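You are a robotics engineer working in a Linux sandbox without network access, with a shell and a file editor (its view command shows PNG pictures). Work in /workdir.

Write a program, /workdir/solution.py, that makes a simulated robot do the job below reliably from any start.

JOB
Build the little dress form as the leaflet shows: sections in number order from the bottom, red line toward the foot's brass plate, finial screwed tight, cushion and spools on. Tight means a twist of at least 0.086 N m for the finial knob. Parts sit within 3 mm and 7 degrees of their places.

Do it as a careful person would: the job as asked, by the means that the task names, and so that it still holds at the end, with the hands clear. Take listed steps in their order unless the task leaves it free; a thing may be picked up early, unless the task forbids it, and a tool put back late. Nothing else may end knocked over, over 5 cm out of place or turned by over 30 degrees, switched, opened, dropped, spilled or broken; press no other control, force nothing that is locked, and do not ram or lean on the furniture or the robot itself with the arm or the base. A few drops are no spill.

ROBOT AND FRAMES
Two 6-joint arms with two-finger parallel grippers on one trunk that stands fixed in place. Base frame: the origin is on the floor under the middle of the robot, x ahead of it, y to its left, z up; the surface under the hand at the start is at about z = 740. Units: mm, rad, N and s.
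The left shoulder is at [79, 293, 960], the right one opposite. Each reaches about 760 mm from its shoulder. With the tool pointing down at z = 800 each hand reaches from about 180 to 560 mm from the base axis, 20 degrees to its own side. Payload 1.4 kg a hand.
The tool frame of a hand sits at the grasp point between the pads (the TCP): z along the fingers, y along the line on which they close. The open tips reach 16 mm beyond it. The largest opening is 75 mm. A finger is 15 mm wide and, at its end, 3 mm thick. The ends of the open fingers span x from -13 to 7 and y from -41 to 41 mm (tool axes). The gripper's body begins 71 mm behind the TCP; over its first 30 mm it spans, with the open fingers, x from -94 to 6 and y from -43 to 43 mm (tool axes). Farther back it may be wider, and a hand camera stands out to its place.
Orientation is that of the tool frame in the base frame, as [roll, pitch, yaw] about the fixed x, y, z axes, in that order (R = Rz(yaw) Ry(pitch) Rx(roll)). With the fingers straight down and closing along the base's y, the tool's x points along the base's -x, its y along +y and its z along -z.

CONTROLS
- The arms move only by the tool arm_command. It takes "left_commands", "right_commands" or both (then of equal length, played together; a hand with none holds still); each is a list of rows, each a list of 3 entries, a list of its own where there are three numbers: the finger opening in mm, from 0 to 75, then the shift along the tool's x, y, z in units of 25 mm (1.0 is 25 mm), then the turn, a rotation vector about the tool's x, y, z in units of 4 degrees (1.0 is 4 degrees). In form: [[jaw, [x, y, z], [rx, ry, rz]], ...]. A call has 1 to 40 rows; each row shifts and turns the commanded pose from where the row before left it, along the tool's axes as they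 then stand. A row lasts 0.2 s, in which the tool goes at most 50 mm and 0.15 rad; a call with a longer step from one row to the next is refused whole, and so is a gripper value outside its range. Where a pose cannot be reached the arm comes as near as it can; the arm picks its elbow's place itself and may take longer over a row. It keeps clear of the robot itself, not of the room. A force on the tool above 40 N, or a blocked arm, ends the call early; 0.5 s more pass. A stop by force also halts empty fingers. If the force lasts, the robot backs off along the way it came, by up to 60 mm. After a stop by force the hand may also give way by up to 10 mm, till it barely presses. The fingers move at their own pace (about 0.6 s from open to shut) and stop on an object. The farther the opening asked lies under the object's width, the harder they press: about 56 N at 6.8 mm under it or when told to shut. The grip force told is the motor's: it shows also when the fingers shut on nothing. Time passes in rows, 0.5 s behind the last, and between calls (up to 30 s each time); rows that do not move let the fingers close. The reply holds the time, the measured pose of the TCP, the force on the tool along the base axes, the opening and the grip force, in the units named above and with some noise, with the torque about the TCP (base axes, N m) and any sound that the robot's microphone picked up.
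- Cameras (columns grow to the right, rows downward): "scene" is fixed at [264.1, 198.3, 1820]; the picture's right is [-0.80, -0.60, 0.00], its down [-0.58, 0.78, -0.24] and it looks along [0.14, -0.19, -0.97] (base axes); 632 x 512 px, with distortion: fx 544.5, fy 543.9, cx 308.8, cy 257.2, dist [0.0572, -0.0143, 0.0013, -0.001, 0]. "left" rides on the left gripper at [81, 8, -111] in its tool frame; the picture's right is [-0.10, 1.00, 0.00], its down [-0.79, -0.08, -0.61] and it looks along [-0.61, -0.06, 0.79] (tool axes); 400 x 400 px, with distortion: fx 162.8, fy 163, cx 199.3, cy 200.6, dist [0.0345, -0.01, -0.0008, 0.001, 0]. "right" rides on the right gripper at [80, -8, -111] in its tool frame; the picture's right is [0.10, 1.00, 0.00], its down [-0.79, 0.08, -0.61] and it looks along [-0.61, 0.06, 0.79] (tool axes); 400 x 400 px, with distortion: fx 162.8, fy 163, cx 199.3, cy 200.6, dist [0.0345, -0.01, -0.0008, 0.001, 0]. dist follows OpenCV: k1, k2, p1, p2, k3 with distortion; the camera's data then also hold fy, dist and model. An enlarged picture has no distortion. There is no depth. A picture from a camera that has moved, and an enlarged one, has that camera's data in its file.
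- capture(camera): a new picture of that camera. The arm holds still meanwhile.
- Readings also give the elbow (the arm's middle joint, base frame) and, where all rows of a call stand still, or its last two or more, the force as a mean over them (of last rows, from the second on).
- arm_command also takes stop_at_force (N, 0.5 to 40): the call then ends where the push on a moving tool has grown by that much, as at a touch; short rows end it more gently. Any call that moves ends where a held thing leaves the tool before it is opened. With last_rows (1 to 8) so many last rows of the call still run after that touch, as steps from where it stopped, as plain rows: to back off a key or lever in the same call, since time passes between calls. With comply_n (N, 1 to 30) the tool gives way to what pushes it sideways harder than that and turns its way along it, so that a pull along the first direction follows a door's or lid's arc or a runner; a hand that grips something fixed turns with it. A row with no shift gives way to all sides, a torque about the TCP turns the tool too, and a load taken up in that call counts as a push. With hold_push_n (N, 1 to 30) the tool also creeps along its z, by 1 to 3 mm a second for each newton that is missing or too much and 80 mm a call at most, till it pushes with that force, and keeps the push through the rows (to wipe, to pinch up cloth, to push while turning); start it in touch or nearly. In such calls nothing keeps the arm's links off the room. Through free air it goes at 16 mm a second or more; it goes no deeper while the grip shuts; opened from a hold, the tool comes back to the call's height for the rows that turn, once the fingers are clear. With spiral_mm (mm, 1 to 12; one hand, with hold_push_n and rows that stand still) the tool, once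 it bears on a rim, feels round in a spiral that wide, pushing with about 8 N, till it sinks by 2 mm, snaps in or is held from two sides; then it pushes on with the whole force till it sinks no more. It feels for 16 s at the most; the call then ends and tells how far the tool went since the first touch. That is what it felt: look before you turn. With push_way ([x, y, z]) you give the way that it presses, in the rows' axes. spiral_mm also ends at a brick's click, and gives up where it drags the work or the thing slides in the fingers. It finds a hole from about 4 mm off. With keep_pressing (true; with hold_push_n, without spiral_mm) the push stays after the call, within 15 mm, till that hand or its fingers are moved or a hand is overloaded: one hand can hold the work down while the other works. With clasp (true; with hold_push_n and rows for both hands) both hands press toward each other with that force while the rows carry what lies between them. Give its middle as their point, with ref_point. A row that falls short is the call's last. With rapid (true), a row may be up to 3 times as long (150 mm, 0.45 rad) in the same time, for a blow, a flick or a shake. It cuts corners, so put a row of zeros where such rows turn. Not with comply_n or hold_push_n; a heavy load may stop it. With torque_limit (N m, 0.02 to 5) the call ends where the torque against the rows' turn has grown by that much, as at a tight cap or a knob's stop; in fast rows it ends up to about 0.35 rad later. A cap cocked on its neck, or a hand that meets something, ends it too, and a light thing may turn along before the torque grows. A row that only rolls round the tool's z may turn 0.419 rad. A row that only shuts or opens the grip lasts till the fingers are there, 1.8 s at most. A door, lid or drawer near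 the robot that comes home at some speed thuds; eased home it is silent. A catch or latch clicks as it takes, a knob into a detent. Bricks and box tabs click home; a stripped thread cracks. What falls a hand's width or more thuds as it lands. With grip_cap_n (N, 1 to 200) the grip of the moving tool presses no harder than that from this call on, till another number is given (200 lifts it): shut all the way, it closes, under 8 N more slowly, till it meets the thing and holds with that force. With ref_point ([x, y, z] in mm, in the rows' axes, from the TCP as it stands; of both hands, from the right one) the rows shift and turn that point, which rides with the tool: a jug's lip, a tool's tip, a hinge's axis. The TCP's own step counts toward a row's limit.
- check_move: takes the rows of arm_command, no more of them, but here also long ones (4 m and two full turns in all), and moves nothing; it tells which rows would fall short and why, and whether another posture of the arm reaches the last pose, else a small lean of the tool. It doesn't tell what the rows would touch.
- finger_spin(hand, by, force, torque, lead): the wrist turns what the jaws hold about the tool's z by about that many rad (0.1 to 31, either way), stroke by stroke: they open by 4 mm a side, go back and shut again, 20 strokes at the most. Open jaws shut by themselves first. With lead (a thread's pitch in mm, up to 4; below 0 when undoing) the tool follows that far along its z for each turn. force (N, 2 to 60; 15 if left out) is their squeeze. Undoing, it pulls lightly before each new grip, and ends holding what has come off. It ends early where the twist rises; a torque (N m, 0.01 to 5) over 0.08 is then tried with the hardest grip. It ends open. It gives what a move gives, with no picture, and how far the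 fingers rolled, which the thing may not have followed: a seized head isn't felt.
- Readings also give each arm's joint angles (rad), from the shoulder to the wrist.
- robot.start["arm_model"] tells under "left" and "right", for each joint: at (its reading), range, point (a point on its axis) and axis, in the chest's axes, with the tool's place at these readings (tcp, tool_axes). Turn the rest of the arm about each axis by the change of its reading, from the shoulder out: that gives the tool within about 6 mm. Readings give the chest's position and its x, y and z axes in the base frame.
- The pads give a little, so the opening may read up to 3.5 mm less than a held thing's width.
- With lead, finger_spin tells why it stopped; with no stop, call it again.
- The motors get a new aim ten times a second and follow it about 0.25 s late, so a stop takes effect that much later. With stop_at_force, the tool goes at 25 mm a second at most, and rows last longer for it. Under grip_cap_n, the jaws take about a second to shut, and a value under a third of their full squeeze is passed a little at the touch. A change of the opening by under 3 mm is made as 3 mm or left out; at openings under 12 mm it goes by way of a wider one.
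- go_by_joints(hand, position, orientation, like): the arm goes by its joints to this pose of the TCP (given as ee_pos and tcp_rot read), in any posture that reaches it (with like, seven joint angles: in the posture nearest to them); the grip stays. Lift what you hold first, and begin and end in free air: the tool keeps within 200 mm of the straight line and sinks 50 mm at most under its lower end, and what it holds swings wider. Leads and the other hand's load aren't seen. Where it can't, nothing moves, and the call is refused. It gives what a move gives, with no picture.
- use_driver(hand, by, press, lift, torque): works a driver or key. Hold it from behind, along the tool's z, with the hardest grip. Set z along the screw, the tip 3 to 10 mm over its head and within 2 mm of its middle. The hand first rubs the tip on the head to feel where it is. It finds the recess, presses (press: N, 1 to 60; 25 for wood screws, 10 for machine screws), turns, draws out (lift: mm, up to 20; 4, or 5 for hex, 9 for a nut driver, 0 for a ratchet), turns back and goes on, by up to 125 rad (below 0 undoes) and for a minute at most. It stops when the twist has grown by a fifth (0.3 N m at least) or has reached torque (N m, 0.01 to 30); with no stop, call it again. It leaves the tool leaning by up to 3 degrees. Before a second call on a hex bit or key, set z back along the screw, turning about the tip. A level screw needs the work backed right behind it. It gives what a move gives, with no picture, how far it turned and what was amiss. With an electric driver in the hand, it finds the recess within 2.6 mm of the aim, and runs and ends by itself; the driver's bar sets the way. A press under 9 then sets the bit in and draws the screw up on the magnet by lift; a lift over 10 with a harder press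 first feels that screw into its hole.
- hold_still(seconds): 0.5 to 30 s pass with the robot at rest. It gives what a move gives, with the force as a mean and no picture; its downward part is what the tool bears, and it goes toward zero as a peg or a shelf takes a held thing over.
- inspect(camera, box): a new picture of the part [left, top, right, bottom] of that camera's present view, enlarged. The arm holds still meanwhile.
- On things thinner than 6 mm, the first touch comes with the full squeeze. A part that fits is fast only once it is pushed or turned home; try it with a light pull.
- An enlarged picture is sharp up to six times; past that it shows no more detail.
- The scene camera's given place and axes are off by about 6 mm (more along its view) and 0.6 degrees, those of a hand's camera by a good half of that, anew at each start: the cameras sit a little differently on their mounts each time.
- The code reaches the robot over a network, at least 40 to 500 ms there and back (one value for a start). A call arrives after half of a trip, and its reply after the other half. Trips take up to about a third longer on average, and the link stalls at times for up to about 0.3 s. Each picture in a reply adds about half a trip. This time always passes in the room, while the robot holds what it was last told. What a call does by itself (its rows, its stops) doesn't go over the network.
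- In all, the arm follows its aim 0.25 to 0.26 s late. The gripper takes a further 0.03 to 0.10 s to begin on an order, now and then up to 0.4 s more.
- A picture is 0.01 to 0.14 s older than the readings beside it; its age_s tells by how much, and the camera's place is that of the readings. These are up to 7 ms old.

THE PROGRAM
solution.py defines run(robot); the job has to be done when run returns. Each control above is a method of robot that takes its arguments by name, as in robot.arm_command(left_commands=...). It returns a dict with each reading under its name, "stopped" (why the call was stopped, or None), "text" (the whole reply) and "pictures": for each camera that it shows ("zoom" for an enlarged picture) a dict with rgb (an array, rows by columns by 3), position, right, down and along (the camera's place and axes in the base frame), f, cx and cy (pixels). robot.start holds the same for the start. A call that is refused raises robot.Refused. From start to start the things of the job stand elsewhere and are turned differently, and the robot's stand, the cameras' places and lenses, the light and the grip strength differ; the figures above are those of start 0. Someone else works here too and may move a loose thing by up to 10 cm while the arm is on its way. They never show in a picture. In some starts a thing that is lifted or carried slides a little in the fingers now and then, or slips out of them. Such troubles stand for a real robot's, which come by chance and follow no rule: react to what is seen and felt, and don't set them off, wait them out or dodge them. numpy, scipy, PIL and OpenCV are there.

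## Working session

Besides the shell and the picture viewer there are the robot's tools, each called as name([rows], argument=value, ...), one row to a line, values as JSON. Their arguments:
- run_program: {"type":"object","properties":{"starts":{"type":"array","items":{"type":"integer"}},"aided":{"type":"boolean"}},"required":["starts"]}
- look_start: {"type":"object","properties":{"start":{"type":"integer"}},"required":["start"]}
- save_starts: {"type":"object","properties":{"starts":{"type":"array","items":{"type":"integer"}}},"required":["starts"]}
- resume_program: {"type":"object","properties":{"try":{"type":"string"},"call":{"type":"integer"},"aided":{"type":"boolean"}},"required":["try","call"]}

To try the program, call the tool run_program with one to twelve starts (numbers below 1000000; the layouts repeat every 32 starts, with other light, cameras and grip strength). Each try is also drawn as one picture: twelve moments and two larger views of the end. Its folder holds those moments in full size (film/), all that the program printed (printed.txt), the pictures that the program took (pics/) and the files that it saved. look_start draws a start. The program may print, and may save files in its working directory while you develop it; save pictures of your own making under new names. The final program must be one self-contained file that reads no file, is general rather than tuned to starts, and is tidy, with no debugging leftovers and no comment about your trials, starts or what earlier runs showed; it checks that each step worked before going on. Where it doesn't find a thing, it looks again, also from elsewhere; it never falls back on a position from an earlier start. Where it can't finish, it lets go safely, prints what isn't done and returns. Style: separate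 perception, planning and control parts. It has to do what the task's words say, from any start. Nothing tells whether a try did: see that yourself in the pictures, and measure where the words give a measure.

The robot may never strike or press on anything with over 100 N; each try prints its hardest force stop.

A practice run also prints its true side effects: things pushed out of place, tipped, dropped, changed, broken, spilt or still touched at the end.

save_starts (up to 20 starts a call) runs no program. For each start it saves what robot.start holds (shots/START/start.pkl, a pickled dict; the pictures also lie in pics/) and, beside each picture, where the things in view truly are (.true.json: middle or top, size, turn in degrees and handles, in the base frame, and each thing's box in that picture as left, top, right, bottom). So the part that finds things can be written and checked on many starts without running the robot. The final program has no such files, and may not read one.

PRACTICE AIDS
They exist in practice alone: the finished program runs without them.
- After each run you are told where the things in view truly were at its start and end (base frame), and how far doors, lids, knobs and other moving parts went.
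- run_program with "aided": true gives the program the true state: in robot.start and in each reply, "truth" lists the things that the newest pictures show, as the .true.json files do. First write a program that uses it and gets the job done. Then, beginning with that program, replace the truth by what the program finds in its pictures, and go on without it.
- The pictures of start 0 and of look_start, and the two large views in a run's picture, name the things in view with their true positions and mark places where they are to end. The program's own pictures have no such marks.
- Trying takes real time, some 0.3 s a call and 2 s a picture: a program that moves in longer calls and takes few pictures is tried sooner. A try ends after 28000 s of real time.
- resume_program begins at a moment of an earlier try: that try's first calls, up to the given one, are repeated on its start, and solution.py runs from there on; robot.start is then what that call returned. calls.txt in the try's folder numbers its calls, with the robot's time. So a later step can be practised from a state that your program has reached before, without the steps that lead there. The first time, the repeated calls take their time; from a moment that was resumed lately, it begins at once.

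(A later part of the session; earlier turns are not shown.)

run_program(starts=[32,33,34,35,36,37,39,40,44,45,46,47], aided=true)

```text
start 32: the program ran to its end; ended at 1989 s after 945 calls; force stops 0; side effects: none; picture: runs/027_start32/film.png
truly, at the start (base frame, mm): iron foot middle [544.0, 72.0, 763.0], turned -90.0 degrees; pin cushion ring middle [523.0, 288.0, 750.0], turned -89.0 degrees; turned pole middle [451.0, 446.0, 786.0], turned 109.0 degrees; hem board middle [398.0, 20.0, 753.0], turned -178.0 degrees; hem section middle [514.0, -302.0, 754.0], turned -16.0 degrees; hip section middle [393.0, 153.0, 754.0], turned -154.0 degrees; seat section middle [400.0, -126.0, 755.0], turned -91.0 degrees; belly section middle [528.0, 429.0, 754.0], turned 45.0 degrees; waist section middle [370.0, -339.0, 754.0], turned 126.0 degrees; rib section middle [411.0, 285.0, 754.0], turned -62.0 degrees; bust section middle [666.0, -321.0, 754.0], turned 105.0 degrees; shoulder section middle [494.0, -173.0, 763.0], turned 70.0 degrees; neck piece middle [331.0, -183.0, 749.0], turned -70.0 degrees; short thread spool middle [404.0, -207.0, 756.0], turned -54.0 degrees; short thread spool middle [632.0, -236.0, 756.0], turned -86.0 degrees; finial knob middle [635.0, -25.0, 754.0], turned -107.0 degrees
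truly, at the end (base frame, mm): iron foot middle [355.0, -32.0, 763.0], turned -91.0 degrees; pin cushion ring middle [355.0, -31.0, 762.0], turned -169.0 degrees; turned pole middle [355.0, -32.0, 800.0], turned -1.0 degrees; hem board middle [356.0, -32.0, 847.0], turned -89.0 degrees; hem section middle [357.0, -32.0, 866.0], turned -88.0 degrees; hip section middle [358.0, -32.0, 887.0], turned -89.0 degrees; seat section middle [357.0, -32.0, 908.0], turned -89.0 degrees; belly section middle [356.0, -32.0, 929.0], turned -89.0 degrees; waist section middle [354.0, -32.0, 950.0], turned -90.0 degrees; rib section middle [351.0, -31.0, 971.0], turned -91.0 degrees; bust section middle [351.0, -32.0, 992.0], turned -91.0 degrees; shoulder section middle [355.0, -32.0, 1022.0], turned -91.0 degrees; neck piece middle [357.0, -32.0, 1028.0], turned -13.0 degrees; short thread spool middle [356.0, 30.0, 768.0], turned -35.0 degrees; short thread spool middle [354.0, -94.0, 768.0], turned -54.0 degrees; finial knob middle [356.0, -32.0, 1051.0], turned -76.0 degrees
Setback: stopped in row 6 (right hand): the held thing left the tool; the commanded pose is now the measured one
The dress form is built and its finial is tight.

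start 33: the program ran to its end; ended at 1657 s after 882 calls; force stops 0; side effects: none; picture: runs/027_start33/film.png
truly, at the start (base frame, mm): iron foot middle [609.0, -149.0, 763.0], turned -173.0 degrees; pin cushion ring middle [666.0, 395.0, 750.0], turned -152.0 degrees; turned pole middle [309.0, 117.0, 786.0], turned 61.0 degrees; hem board middle [391.0, 45.0, 753.0], turned 49.0 degrees; hem section middle [485.0, -311.0, 754.0], turned -156.0 degrees; hip section middle [384.0, 262.0, 754.0], turned 8.0 degrees; seat section middle [308.0, -133.0, 754.0], turned 125.0 degrees; belly section middle [589.0, 114.0, 754.0], turned -83.0 degrees; waist section middle [305.0, -264.0, 754.0], turned 180.0 degrees; rib section middle [365.0, 391.0, 754.0], turned 29.0 degrees; bust section middle [427.0, -146.0, 754.0], turned -118.0 degrees; shoulder section middle [551.0, 8.0, 763.0], turned -107.0 degrees; neck piece middle [580.0, 242.0, 749.0], turned 171.0 degrees; short thread spool middle [718.0, -345.0, 756.0], turned -53.0 degrees; short thread spool middle [351.0, -348.0, 756.0], turned -46.0 degrees; finial knob middle [397.0, -51.0, 754.0], turned 73.0 degrees
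truly, at the end (base frame, mm): iron foot middle [347.0, -2.0, 763.0], turned -91.0 degrees; pin cushion ring middle [347.0, -1.0, 762.0], turned 123.0 degrees; turned pole middle [347.0, -2.0, 800.0], turned -1.0 degrees; hem board middle [348.0, -2.0, 847.0], turned -90.0 degrees; hem section middle [349.0, -2.0, 866.0], turned -90.0 degrees; hip section middle [350.0, -2.0, 887.0], turned -90.0 degrees; seat section middle [349.0, -2.0, 908.0], turned -90.0 degrees; belly section middle [348.0, -2.0, 929.0], turned -90.0 degrees; waist section middle [346.0, -2.0, 950.0], turned -90.0 degrees; rib section middle [342.0, -1.0, 971.0], turned -91.0 degrees; bust section middle [342.0, -1.0, 992.0], turned -91.0 degrees; shoulder section middle [346.0, -1.0, 1022.0], turned -91.0 degrees; neck piece middle [346.0, -1.0, 1028.0], turned 48.0 degrees; short thread spool middle [348.0, 59.0, 768.0], turned 53.0 degrees; short thread spool middle [345.0, -64.0, 768.0], turned 29.0 degrees; finial knob middle [347.0, -1.0, 1051.0], turned 110.0 degrees
Setback: the section 3 isn't between the fingers
The dress form is built and its finial is tight.

start 34: the program ran to its end; ended at 1877 s after 915 calls; force stops 0; side effects: none; picture: runs/027_start34/film.png
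truly, at the start (base frame, mm): iron foot middle [502.0, 49.0, 763.0], turned -92.0 degrees; pin cushion ring middle [592.0, 213.0, 750.0], turned -11.0 degrees; turned pole middle [693.0, 352.0, 786.0], turned -66.0 degrees; hem board middle [363.0, 18.0, 753.0], turned -152.0 degrees; hem section middle [444.0, -265.0, 754.0], turned 130.0 degrees; hip section middle [322.0, 343.0, 754.0], turned -48.0 degrees; seat section middle [338.0, -155.0, 754.0], turned 174.0 degrees; belly section middle [623.0, 90.0, 754.0], turned 70.0 degrees; waist section middle [312.0, -351.0, 754.0], turned 151.0 degrees; rib section middle [556.0, 418.0, 755.0], turned 70.0 degrees; bust section middle [622.0, -190.0, 754.0], turned -89.0 degrees; shoulder section middle [431.0, 277.0, 763.0], turned 110.0 degrees; neck piece middle [390.0, -86.0, 749.0], turned -100.0 degrees; short thread spool middle [551.0, -252.0, 756.0], turned 49.0 degrees; short thread spool middle [737.0, -183.0, 756.0], turned -64.0 degrees; finial knob middle [350.0, -243.0, 754.0], turned -60.0 degrees
truly, at the end (base frame, mm): iron foot middle [350.0, -1.0, 763.0], turned -91.0 degrees; pin cushion ring middle [349.0, 0.0, 762.0], turned -45.0 degrees; turned pole middle [350.0, -1.0, 800.0], turned 179.0 degrees; hem board middle [351.0, -1.0, 847.0], turned -90.0 degrees; hem section middle [352.0, -2.0, 866.0], turned -90.0 degrees; hip section middle [352.0, -2.0, 887.0], turned -90.0 degrees; seat section middle [351.0, -2.0, 908.0], turned -90.0 degrees; belly section middle [350.0, -2.0, 929.0], turned -91.0 degrees; waist section middle [348.0, -2.0, 950.0], turned -90.0 degrees; rib section middle [345.0, -2.0, 971.0], turned -90.0 degrees; bust section middle [345.0, -2.0, 992.0],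 turned -91.0 degrees; shoulder section middle [348.0, -1.0, 1022.0], turned -91.0 degrees; neck piece middle [349.0, -2.0, 1028.0], turned -86.0 degrees; short thread spool middle [351.0, 62.0, 768.0], turned 107.0 degrees; short thread spool middle [349.0, -63.0, 768.0], turned -3.0 degrees; finial knob middle [349.0, -1.0, 1051.0], turned -31.0 degrees
Setback: stopped in row 9 (left hand): the held thing left the tool; the commanded pose is now the measured one
The dress form is built and its finial is tight.

start 35: the program ran to its end; ended at 989 s after 589 calls; force stops 0; side effects: none; picture: runs/027_start35/film.png
truly, at the start (base frame, mm): iron foot middle [473.0, -121.0, 763.0], turned -87.0 degrees; pin cushion ring middle [590.0, -11.0, 750.0], turned -105.0 degrees; turned pole middle [739.0, 58.0, 786.0], turned -126.0 degrees; hem board middle [403.0, -332.0, 753.0], turned 91.0 degrees; hem section middle [366.0, -479.0, 754.0], turned -23.0 degrees; hip section middle [311.0, 114.0, 754.0], turned -38.0 degrees; seat section middle [334.0, -80.0, 755.0], turned 131.0 degrees; belly section middle [710.0, 131.0, 754.0], turned -136.0 degrees; waist section middle [750.0, -506.0, 754.0], turned 40.0 degrees; rib section middle [477.0, 243.0, 754.0], turned -160.0 degrees; bust section middle [321.0, -269.0, 754.0], turned 82.0 degrees; shoulder section middle [473.0, 70.0, 763.0], turned -38.0 degrees; neck piece middle [591.0, -153.0, 749.0], turned -49.0 degrees; short thread spool middle [475.0, -415.0, 756.0], turned -46.0 degrees; short thread spool middle [524.0, -502.0, 756.0], turned -40.0 degrees; finial knob middle [603.0, -307.0, 754.0], turned -12.0 degrees
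truly, at the end (base frame, mm): iron foot middle [339.0, -2.0, 763.0], turned -90.0 degrees; pin cushion ring middle [338.0, -2.0, 762.0], turned -15.0 degrees; turned pole middle [339.0, -2.0, 800.0], turned 90.0 degrees; hem board middle [339.0, -2.0, 847.0], turned -90.0 degrees; hem section middle [340.0, -2.0, 866.0], turned -90.0 degrees; hip section middle [340.0, -2.0, 887.0], turned -90.0 degrees; seat section middle [339.0, -2.0, 908.0], turned -90.0 degrees; belly section middle [338.0, -2.0, 929.0], turned -90.0 degrees; waist section middle [750.0, -506.0, 754.0], turned 40.0 degrees; rib section middle [482.0, 235.0, 755.0], turned 72.0 degrees; bust section middle [321.0, -269.0, 754.0], turned 82.0 degrees; shoulder section middle [473.0, 70.0, 763.0], turned -38.0 degrees; neck piece middle [591.0, -153.0, 749.0], turned -49.0 degrees; short thread spool middle [340.0, 60.0, 768.0], turned 36.0 degrees; short thread spool middle [338.0, -63.0, 768.0], turned 27.0 degrees; finial knob middle [603.0, -307.0, 754.0], turned -12.0 degrees
Setback: the section 5 isn't where it was
Setback: there is no room to take the section 5
Setback: no hand can take the section 5
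Setback: there is no room to take the section 5
Setback: the section 5 isn't where it was
Setback: no hand can take the section 5
Setback: no hand can take the section 5
Setback: no hand can take the section 5
Setback: no hand can take the section 5
Setback: no hand can take the section 5
Setback: no hand can take the section 5
Not finished: not on the form: section 5, section 6, section 7, shoulder, neck, finial.

start 36: the program ran to its end; ended at 1705 s after 888 calls; force stops 0; side effects: none; picture: runs/027_start36/film.png
truly, at the start (base frame, mm): iron foot middle [496.0, -53.0, 763.0], turned -90.0 degrees; pin cushion ring middle [607.0, 116.0, 750.0], turned 28.0 degrees; turned pole middle [281.0, 185.0, 786.0], turned 132.0 degrees; hem board middle [360.0, -90.0, 753.0], turned 150.0 degrees; hem section middle [318.0, -449.0, 754.0], turned -45.0 degrees; hip section middle [272.0, 112.0, 754.0], turned -10.0 degrees; seat section middle [341.0, -322.0, 755.0], turned 10.0 degrees; belly section middle [426.0, 251.0, 754.0], turned -43.0 degrees; waist section middle [263.0, -53.0, 754.0], turned -100.0 degrees; rib section middle [311.0, 263.0, 754.0], turned -80.0 degrees; bust section middle [451.0, -262.0, 754.0], turned -125.0 degrees; shoulder section middle [497.0, 105.0, 763.0], turned -40.0 degrees; neck piece middle [631.0, -250.0, 749.0], turned 51.0 degrees; short thread spool middle [438.0, -373.0, 756.0], turned -44.0 degrees; short thread spool middle [569.0, -437.0, 756.0], turned 176.0 degrees; finial knob middle [330.0, -237.0, 754.0], turned -110.0 degrees
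truly, at the end (base frame, mm): iron foot middle [343.0, -3.0, 763.0], turned -91.0 degrees; pin cushion ring middle [342.0, -3.0, 762.0], turned -40.0 degrees; turned pole middle [343.0, -3.0, 800.0], turned 89.0 degrees; hem board middle [344.0, -3.0, 847.0], turned -90.0 degrees; hem section middle [345.0, -3.0, 866.0], turned -90.0 degrees; hip section middle [346.0, -3.0, 887.0], turned -90.0 degrees; seat section middle [345.0, -3.0, 908.0], turned -91.0 degrees; belly section middle [344.0, -3.0, 929.0], turned -91.0 degrees; waist section middle [342.0, -3.0, 950.0], turned -91.0 degrees; rib section middle [339.0, -3.0, 971.0], turned -91.0 degrees; bust section middle [339.0, -3.0, 992.0], turned -91.0 degrees; shoulder section middle [343.0, -4.0, 1022.0], turned -91.0 degrees; neck piece middle [344.0, -4.0, 1028.0], turned 151.0 degrees; short thread spool middle [343.0, 59.0, 768.0], turned 22.0 degrees; short thread spool middle [342.0, -65.0, 768.0], turned -123.0 degrees; finial knob middle [344.0, -4.0, 1051.0], turned -109.0 degrees
Setback: the neck isn't in the hand as it should be
The dress form is built and its finial is tight.

start 37: the program ran to its end; ended at 1681 s after 953 calls; force stops 0; side effects: none; picture: runs/027_start37/film.png
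truly, at the start (base frame, mm): iron foot middle [500.0, -122.0, 763.0], turned -90.0 degrees; pin cushion ring middle [573.0, 23.0, 750.0], turned 150.0 degrees; turned pole middle [472.0, 283.0, 786.0], turned -158.0 degrees; hem board middle [352.0, -123.0, 753.0], turned -101.0 degrees; hem section middle [454.0, -504.0, 754.0], turned 16.0 degrees; hip section middle [347.0, 39.0, 754.0], turned 131.0 degrees; seat section middle [341.0, -309.0, 754.0], turned 146.0 degrees; belly section middle [438.0, 173.0, 754.0], turned 15.0 degrees; waist section middle [354.0, -510.0, 755.0], turned -105.0 degrees; rib section middle [331.0, 193.0, 754.0], turned 51.0 degrees; bust section middle [440.0, -314.0, 754.0], turned -90.0 degrees; shoulder section middle [463.0, 58.0, 763.0], turned -121.0 degrees; neck piece middle [597.0, -166.0, 749.0], turned 170.0 degrees; short thread spool middle [621.0, -98.0, 756.0], turned -53.0 degrees; short thread spool middle [515.0, -289.0, 756.0], turned 150.0 degrees; finial knob middle [659.0, -433.0, 754.0], turned -129.0 degrees
truly, at the end (base frame, mm): iron foot middle [346.0, 29.0, 763.0], turned -90.0 degrees; pin cushion ring middle [347.0, 30.0, 762.0], turned 103.0 degrees; turned pole middle [346.0, 30.0, 800.0], turned 90.0 degrees; hem board middle [347.0, 30.0, 847.0], turned -93.0 degrees; hem section middle [348.0, 30.0, 866.0], turned -92.0 degrees; hip section middle [348.0, 30.0, 887.0], turned -92.0 degrees; seat section middle [348.0, 30.0, 908.0], turned -91.0 degrees; belly section middle [346.0, 31.0, 929.0], turned -90.0 degrees; waist section middle [344.0, 30.0, 950.0], turned -90.0 degrees; rib section middle [341.0, 30.0, 971.0], turned -90.0 degrees; bust section middle [341.0, 30.0, 992.0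], turned -90.0 degrees; shoulder section middle [345.0, 31.0, 1022.0], turned -89.0 degrees; neck piece middle [346.0, 31.0, 1028.0], turned -111.0 degrees; short thread spool middle [345.0, 92.0, 768.0], turned -22.0 degrees; short thread spool middle [345.0, -33.0, 768.0], turned -160.0 degrees; finial knob middle [346.0, 31.0, 1051.0], turned -57.0 degrees
Setback: the form isn't seen to be straight
Setback: the form isn't seen to be straight
Setback: the form isn't seen to be straight
The dress form is built and its finial is tight.

start 39: the program ran to its end; ended at 1990 s after 984 calls; force stops 0; side effects: none; picture: runs/027_start39/film.png
truly, at the start (base frame, mm): iron foot middle [658.0, -201.0, 763.0], turned -6.0 degrees; pin cushion ring middle [381.0, 43.0, 750.0], turned -92.0 degrees; turned pole middle [472.0, 154.0, 786.0], turned 101.0 degrees; hem board middle [400.0, -234.0, 753.0], turned 89.0 degrees; hem section middle [505.0, -400.0, 755.0], turned 1.0 degrees; hip section middle [407.0, 301.0, 754.0], turned -43.0 degrees; seat section middle [515.0, -68.0, 754.0], turned 84.0 degrees; belly section middle [641.0, 49.0, 754.0], turned 175.0 degrees; waist section middle [386.0, -355.0, 754.0], turned 120.0 degrees; rib section middle [375.0, 169.0, 754.0], turned -66.0 degrees; bust section middle [494.0, -237.0, 754.0], turned -176.0 degrees; shoulder section middle [696.0, -51.0, 763.0], turned -168.0 degrees; neck piece middle [668.0, -304.0, 749.0], turned 85.0 degrees; short thread spool middle [760.0, -429.0, 756.0], turned 45.0 degrees; short thread spool middle [347.0, -459.0, 756.0], turned -121.0 degrees; finial knob middle [371.0, -32.0, 754.0], turned 7.0 degrees
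truly, at the end (base frame, mm): iron foot middle [351.0, 5.0, 763.0], turned 89.0 degrees; pin cushion ring middle [351.0, 5.0, 762.0], turned -72.0 degrees; turned pole middle [351.0, 5.0, 800.0], turned 89.0 degrees; hem board middle [351.0, 6.0, 847.0], turned 89.0 degrees; hem section middle [350.0, 6.0, 866.0], turned 89.0 degrees; hip section middle [350.0, 6.0, 887.0], turned 89.0 degrees; seat section middle [351.0, 6.0, 908.0], turned 90.0 degrees; belly section middle [352.0, 6.0, 929.0], turned 89.0 degrees; waist section middle [353.0, 7.0, 950.0], turned 89.0 degrees; rib section middle [357.0, 7.0, 971.0], turned 89.0 degrees; bust section middle [356.0, 7.0, 992.0], turned 88.0 degrees; shoulder section middle [352.0, 7.0, 1022.0], turned 88.0 degrees; neck piece middle [351.0, 7.0, 1028.0], turned 163.0 degrees; short thread spool middle [351.0, -57.0, 768.0], turned 137.0 degrees; short thread spool middle [352.0, 67.0, 768.0], turned -32.0 degrees; finial knob middle [351.0, 7.0, 1051.0], turned 70.0 degrees
The dress form is built and its finial is tight.

start 40: the program ran to its end; ended at 1944 s after 936 calls; force stops 0; side effects: none; picture: runs/027_start40/film.png
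truly, at the start (base frame, mm): iron foot middle [517.0, -151.0, 763.0], turned 156.0 degrees; pin cushion ring middle [320.0, 30.0, 750.0], turned 74.0 degrees; turned pole middle [443.0, 152.0, 786.0], turned -176.0 degrees; hem board middle [328.0, -79.0, 753.0], turned 42.0 degrees; hem section middle [574.0, -488.0, 754.0], turned 82.0 degrees; hip section middle [276.0, 153.0, 754.0], turned -143.0 degrees; seat section middle [300.0, -200.0, 754.0], turned -60.0 degrees; belly section middle [455.0, 276.0, 754.0], turned 37.0 degrees; waist section middle [346.0, -363.0, 755.0], turned -103.0 degrees; rib section middle [648.0, 193.0, 754.0], turned 157.0 degrees; bust section middle [515.0, -354.0, 754.0], turned 149.0 degrees; shoulder section middle [449.0, 31.0, 763.0], turned -135.0 degrees; neck piece middle [545.0, -16.0, 749.0], turned -146.0 degrees; short thread spool middle [249.0, -452.0, 756.0], turned -173.0 degrees; short thread spool middle [489.0, -457.0, 756.0], turned 76.0 degrees; finial knob middle [645.0, -382.0, 754.0], turned -177.0 degrees
truly, at the end (base frame, mm): iron foot middle [349.0, 6.0, 763.0], turned -90.0 degrees; pin cushion ring middle [349.0, 4.0, 762.0], turned 125.0 degrees; turned pole middle [349.0, 6.0, 800.0], turned 90.0 degrees; hem board middle [351.0, 6.0, 847.0], turned -90.0 degrees; hem section middle [352.0, 6.0, 866.0], turned -90.0 degrees; hip section middle [352.0, 6.0, 887.0], turned -91.0 degrees; seat section middle [351.0, 7.0, 908.0], turned -90.0 degrees; belly section middle [350.0, 7.0, 929.0], turned -91.0 degrees; waist section middle [348.0, 7.0, 950.0], turned -91.0 degrees; rib section middle [345.0, 7.0, 971.0], turned -90.0 degrees; bust section middle [346.0, 6.0, 992.0], turned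 -90.0 degrees; shoulder section middle [349.0, 6.0, 1022.0], turned -90.0 degrees; neck piece middle [350.0, 6.0, 1028.0], turned -128.0 degrees; short thread spool middle [350.0, 68.0, 768.0], turned -23.0 degrees; short thread spool middle [350.0, -56.0, 768.0], turned 168.0 degrees; finial knob middle [350.0, 6.0, 1051.0], turned -161.0 degrees
The dress form is built and its finial is tight.

start 44: the program ran to its end; ended at 1716 s after 911 calls; force stops 0; side effects: crown pearl was pushed out of place; picture: runs/027_start44/film.png
truly, at the start (base frame, mm): iron foot middle [514.0, 27.0, 763.0], turned -85.0 degrees; pin cushion ring middle [637.0, 79.0, 750.0], turned -147.0 degrees; turned pole middle [476.0, 372.0, 786.0], turned 65.0 degrees; hem board middle [373.0, -241.0, 753.0], turned 131.0 degrees; hem section middle [434.0, -430.0, 754.0], turned 163.0 degrees; hip section middle [330.0, 60.0, 754.0], turned 35.0 degrees; seat section middle [320.0, -389.0, 755.0], turned 137.0 degrees; belly section middle [674.0, 314.0, 754.0], turned -103.0 degrees; waist section middle [601.0, -185.0, 754.0], turned -53.0 degrees; rib section middle [393.0, 375.0, 754.0], turned -10.0 degrees; bust section middle [332.0, -118.0, 754.0], turned 14.0 degrees; shoulder section middle [381.0, 184.0, 763.0], turned 4.0 degrees; neck piece middle [615.0, -396.0, 749.0], turned 171.0 degrees; short thread spool middle [626.0, -268.0, 756.0], turned 101.0 degrees; short thread spool middle [458.0, -260.0, 756.0], turned -142.0 degrees; finial knob middle [655.0, 1.0, 754.0], turned 43.0 degrees
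truly, at the end (base frame, mm): iron foot middle [342.0, 22.0, 763.0], turned -91.0 degrees; pin cushion ring middle [342.0, 23.0, 762.0], turned 126.0 degrees; turned pole middle [342.0, 21.0, 800.0], turned 89.0 degrees; hem board middle [343.0, 21.0, 847.0], turned -90.0 degrees; hem section middle [344.0, 21.0, 866.0], turned -90.0 degrees; hip section middle [344.0, 21.0, 887.0], turned -91.0 degrees; seat section middle [344.0, 20.0, 908.0], turned -91.0 degrees; belly section middle [343.0, 20.0, 929.0], turned -91.0 degrees; waist section middle [341.0, 20.0, 950.0], turned -91.0 degrees; rib section middle [338.0, 20.0, 971.0], turned -92.0 degrees; bust section middle [338.0, 19.0, 992.0], turned -92.0 degrees; shoulder section middle [342.0, 20.0, 1022.0], turned -91.0 degrees; neck piece middle [342.0, 19.0, 1028.0], turned -94.0 degrees; short thread spool middle [342.0, 84.0, 768.0], turned 177.0 degrees; short thread spool middle [340.0, -41.0, 768.0], turned -53.0 degrees; finial knob middle [343.0, 20.0, 1051.0], turned 34.0 degrees
The dress form is built and its finial is tight.

start 45: the program ran to its end; ended at 1574 s after 849 calls; force stops 0; side effects: none; picture: runs/027_start45/film.png
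truly, at the start (base frame, mm): iron foot middle [524.0, 93.0, 763.0], turned -80.0 degrees; pin cushion ring middle [654.0, 275.0, 750.0], turned -40.0 degrees; turned pole middle [554.0, 300.0, 786.0], turned 107.0 degrees; hem board middle [365.0, 89.0, 753.0], turned -114.0 degrees; hem section middle [647.0, -125.0, 755.0], turned 150.0 degrees; hip section middle [351.0, 229.0, 754.0], turned 42.0 degrees; seat section middle [448.0, -153.0, 754.0], turned 96.0 degrees; belly section middle [612.0, 503.0, 754.0], turned 174.0 degrees; waist section middle [438.0, -276.0, 754.0], turned -107.0 degrees; rib section middle [464.0, 255.0, 754.0], turned 158.0 degrees; bust section middle [710.0, 30.0, 754.0], turned 66.0 degrees; shoulder section middle [667.0, 135.0, 763.0], turned -168.0 degrees; neck piece middle [418.0, -39.0, 749.0], turned 97.0 degrees; short thread spool middle [354.0, -167.0, 756.0], turned 132.0 degrees; short thread spool middle [635.0, 20.0, 756.0], turned 80.0 degrees; finial knob middle [612.0, -228.0, 754.0], turned 167.0 degrees
truly, at the end (base frame, mm): iron foot middle [356.0, 31.0, 763.0], turned -90.0 degrees; pin cushion ring middle [356.0, 32.0, 762.0], turned -86.0 degrees; hem board middle [357.0, 31.0, 847.0], turned -96.0 degrees; hem section middle [358.0, 31.0, 866.0], turned -97.0 degrees; hip section middle [358.0, 31.0, 887.0], turned -98.0 degrees; seat section middle [358.0, 31.0, 908.0], turned -99.0 degrees; belly section middle [357.0, 31.0, 929.0], turned -101.0 degrees; rib section middle [352.0, 32.0, 971.0], turned -103.0 degrees; bust section middle [352.0, 32.0, 992.0], turned -104.0 degrees; shoulder section middle [355.0, 31.0, 1022.0], turned -105.0 degrees; neck piece middle [356.0, 31.0, 1028.0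], turned 20.0 degrees; short thread spool middle [356.0, -30.0, 768.0], turned 48.0 degrees; finial knob middle [356.0, 31.0, 1053.0], turned -77.0 degrees; pearl middle [438.0, 597.0, 750.0], turned -90.0 degrees; pearl middle [513.0, 605.0, 750.0], turned -90.0 degrees; short diamond point middle [448.0, 710.0, 788.0], turned -90.0 degrees
Setback: the neck isn't where it was
Setback: the finial doesn't show where it should
Setback: the finial doesn't show where it should
Setback: the finial doesn't show where it should
Setback: the finial doesn't show where it should
Setback: the finial doesn't show where it should
Setback: the finial doesn't show where it should
Setback: the finial doesn't show where it should
Setback: the finial doesn't show where it should
Not finished: the finial isn't tight.

start 46: the program ran to its end; ended at 1843 s after 1032 calls; force stops 0; side effects: none; picture: runs/027_start46/film.png
truly, at the start (base frame, mm): iron foot middle [565.0, -91.0, 763.0], turned -85.0 degrees; pin cushion ring middle [709.0, 20.0, 750.0], turned 130.0 degrees; turned pole middle [701.0, -64.0, 786.0], turned 27.0 degrees; hem board middle [392.0, 5.0, 753.0], turned -146.0 degrees; hem section middle [651.0, -505.0, 754.0], turned 38.0 degrees; hip section middle [408.0, -108.0, 754.0], turned 14.0 degrees; seat section middle [409.0, -219.0, 754.0], turned 25.0 degrees; belly section middle [530.0, 296.0, 754.0], turned -25.0 degrees; waist section middle [344.0, -436.0, 754.0], turned -35.0 degrees; rib section middle [373.0, 225.0, 754.0], turned -125.0 degrees; bust section middle [664.0, -263.0, 754.0], turned -40.0 degrees; shoulder section middle [487.0, 102.0, 763.0], turned 168.0 degrees; neck piece middle [636.0, -412.0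, 749.0], turned -24.0 degrees; short thread spool middle [445.0, -327.0, 756.0], turned 73.0 degrees; short thread spool middle [550.0, -300.0, 756.0], turned -135.0 degrees; finial knob middle [319.0, -235.0, 754.0], turned 41.0 degrees
truly, at the end (base frame, mm): iron foot middle [343.0, -5.0, 763.0], turned -91.0 degrees; pin cushion ring middle [343.0, -5.0, 762.0], turned 84.0 degrees; turned pole middle [344.0, -5.0, 800.0], turned 89.0 degrees; hem board middle [345.0, -5.0, 847.0], turned -89.0 degrees; hem section middle [346.0, -4.0, 866.0], turned -89.0 degrees; hip section middle [346.0, -4.0, 887.0], turned -89.0 degrees; seat section middle [346.0, -4.0, 908.0], turned -89.0 degrees; belly section middle [345.0, -4.0, 929.0], turned -89.0 degrees; waist section middle [343.0, -3.0, 950.0], turned -90.0 degrees; rib section middle [340.0, -3.0, 971.0], turned -90.0 degrees; bust section middle [341.0, -4.0, 992.0], turned -91.0 degrees; shoulder section middle [344.0, -4.0, 1022.0], turned -91.0 degrees; neck piece middle [345.0, -4.0, 1028.0], turned 45.0 degrees; short thread spool middle [345.0, 57.0, 768.0], turned -165.0 degrees; short thread spool middle [344.0, -67.0, 768.0], turned -72.0 degrees; finial knob middle [345.0, -4.0, 1051.0], turned 32.0 degrees
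Setback: there is no room to take the cushion
Setback: the blue spool isn't where it was
Setback: a pose is out of reach
The dress form is built and its finial is tight.

start 47: the program ran to its end; ended at 1626 s after 857 calls; force stops 0; side effects: none; picture: runs/027_start47/film.png
truly, at the start (base frame, mm): iron foot middle [531.0, -8.0, 763.0], turned 169.0 degrees; pin cushion ring middle [519.0, 282.0, 750.0], turned -47.0 degrees; turned pole middle [496.0, -118.0, 786.0], turned -129.0 degrees; hem board middle [352.0, -89.0, 753.0], turned -67.0 degrees; hem section middle [407.0, -309.0, 754.0], turned -142.0 degrees; hip section middle [279.0, 38.0, 754.0], turned 41.0 degrees; seat section middle [413.0, -501.0, 755.0], turned -33.0 degrees; belly section middle [462.0, 170.0, 754.0], turned 28.0 degrees; waist section middle [302.0, -313.0, 754.0], turned -175.0 degrees; rib section middle [381.0, 294.0, 754.0], turned 124.0 degrees; bust section middle [487.0, -199.0, 754.0], turned -161.0 degrees; shoulder section middle [613.0, -147.0, 763.0], turned 4.0 degrees; neck piece middle [662.0, -234.0, 749.0], turned -97.0 degrees; short thread spool middle [352.0, -210.0, 756.0], turned 73.0 degrees; short thread spool middle [611.0, -376.0, 756.0], turned 33.0 degrees; finial knob middle [601.0, -580.0, 754.0], turned 39.0 degrees
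truly, at the end (base frame, mm): iron foot middle [355.0, 8.0, 763.0], turned -90.0 degrees; pin cushion ring middle [354.0, 8.0, 762.0], turned -122.0 degrees; turned pole middle [355.0, 8.0, 800.0], turned -90.0 degrees; hem board middle [356.0, 8.0, 847.0], turned -90.0 degrees; hem section middle [357.0, 8.0, 866.0], turned -90.0 degrees; hip section middle [358.0, 8.0, 887.0], turned -90.0 degrees; seat section middle [357.0, 8.0, 908.0], turned -90.0 degrees; belly section middle [356.0, 9.0, 929.0], turned -91.0 degrees; waist section middle [355.0, 9.0, 950.0], turned -91.0 degrees; rib section middle [351.0, 9.0, 971.0], turned -91.0 degrees; bust section middle [352.0, 8.0, 992.0], turned -90.0 degrees; shoulder section middle [355.0, 8.0, 1022.0], turned -90.0 degrees; neck piece middle [356.0, 8.0, 1028.0], turned -77.0 degrees; short thread spool middle [355.0, 69.0, 768.0], turned 105.0 degrees; short thread spool middle [355.0, -55.0, 768.0], turned 91.0 degrees; finial knob middle [356.0, 8.0, 1051.0], turned 130.0 degrees
The dress form is built and its finial is tight.
```

```bash
cd /workdir && cp -r src tmp/src_027 2>/dev/null; wc -l src/*.py && ls runs | tail -15
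```

```text
   164 src/a_geometry.py
   249 src/b_shapes.py
   246 src/c_vision.py
   151 src/d_belief.py
   261 src/e_eyes.py
   408 src/f_planning.py
   185 src/g_control.py
   241 src/h_handling.py
   242 src/i_building.py
   139 src/j_job.py
    71 src/kin0.py
    64 src/models0.py
   112 src/vis0.py
   123 src/z_dev.py
  2656 total
025_start9
026_start14
026_start3
027_start32
027_start33
027_start34
027_start35
027_start36
027_start37
027_start39
027_start40
027_start44
027_start45
027_start46
027_start47
```

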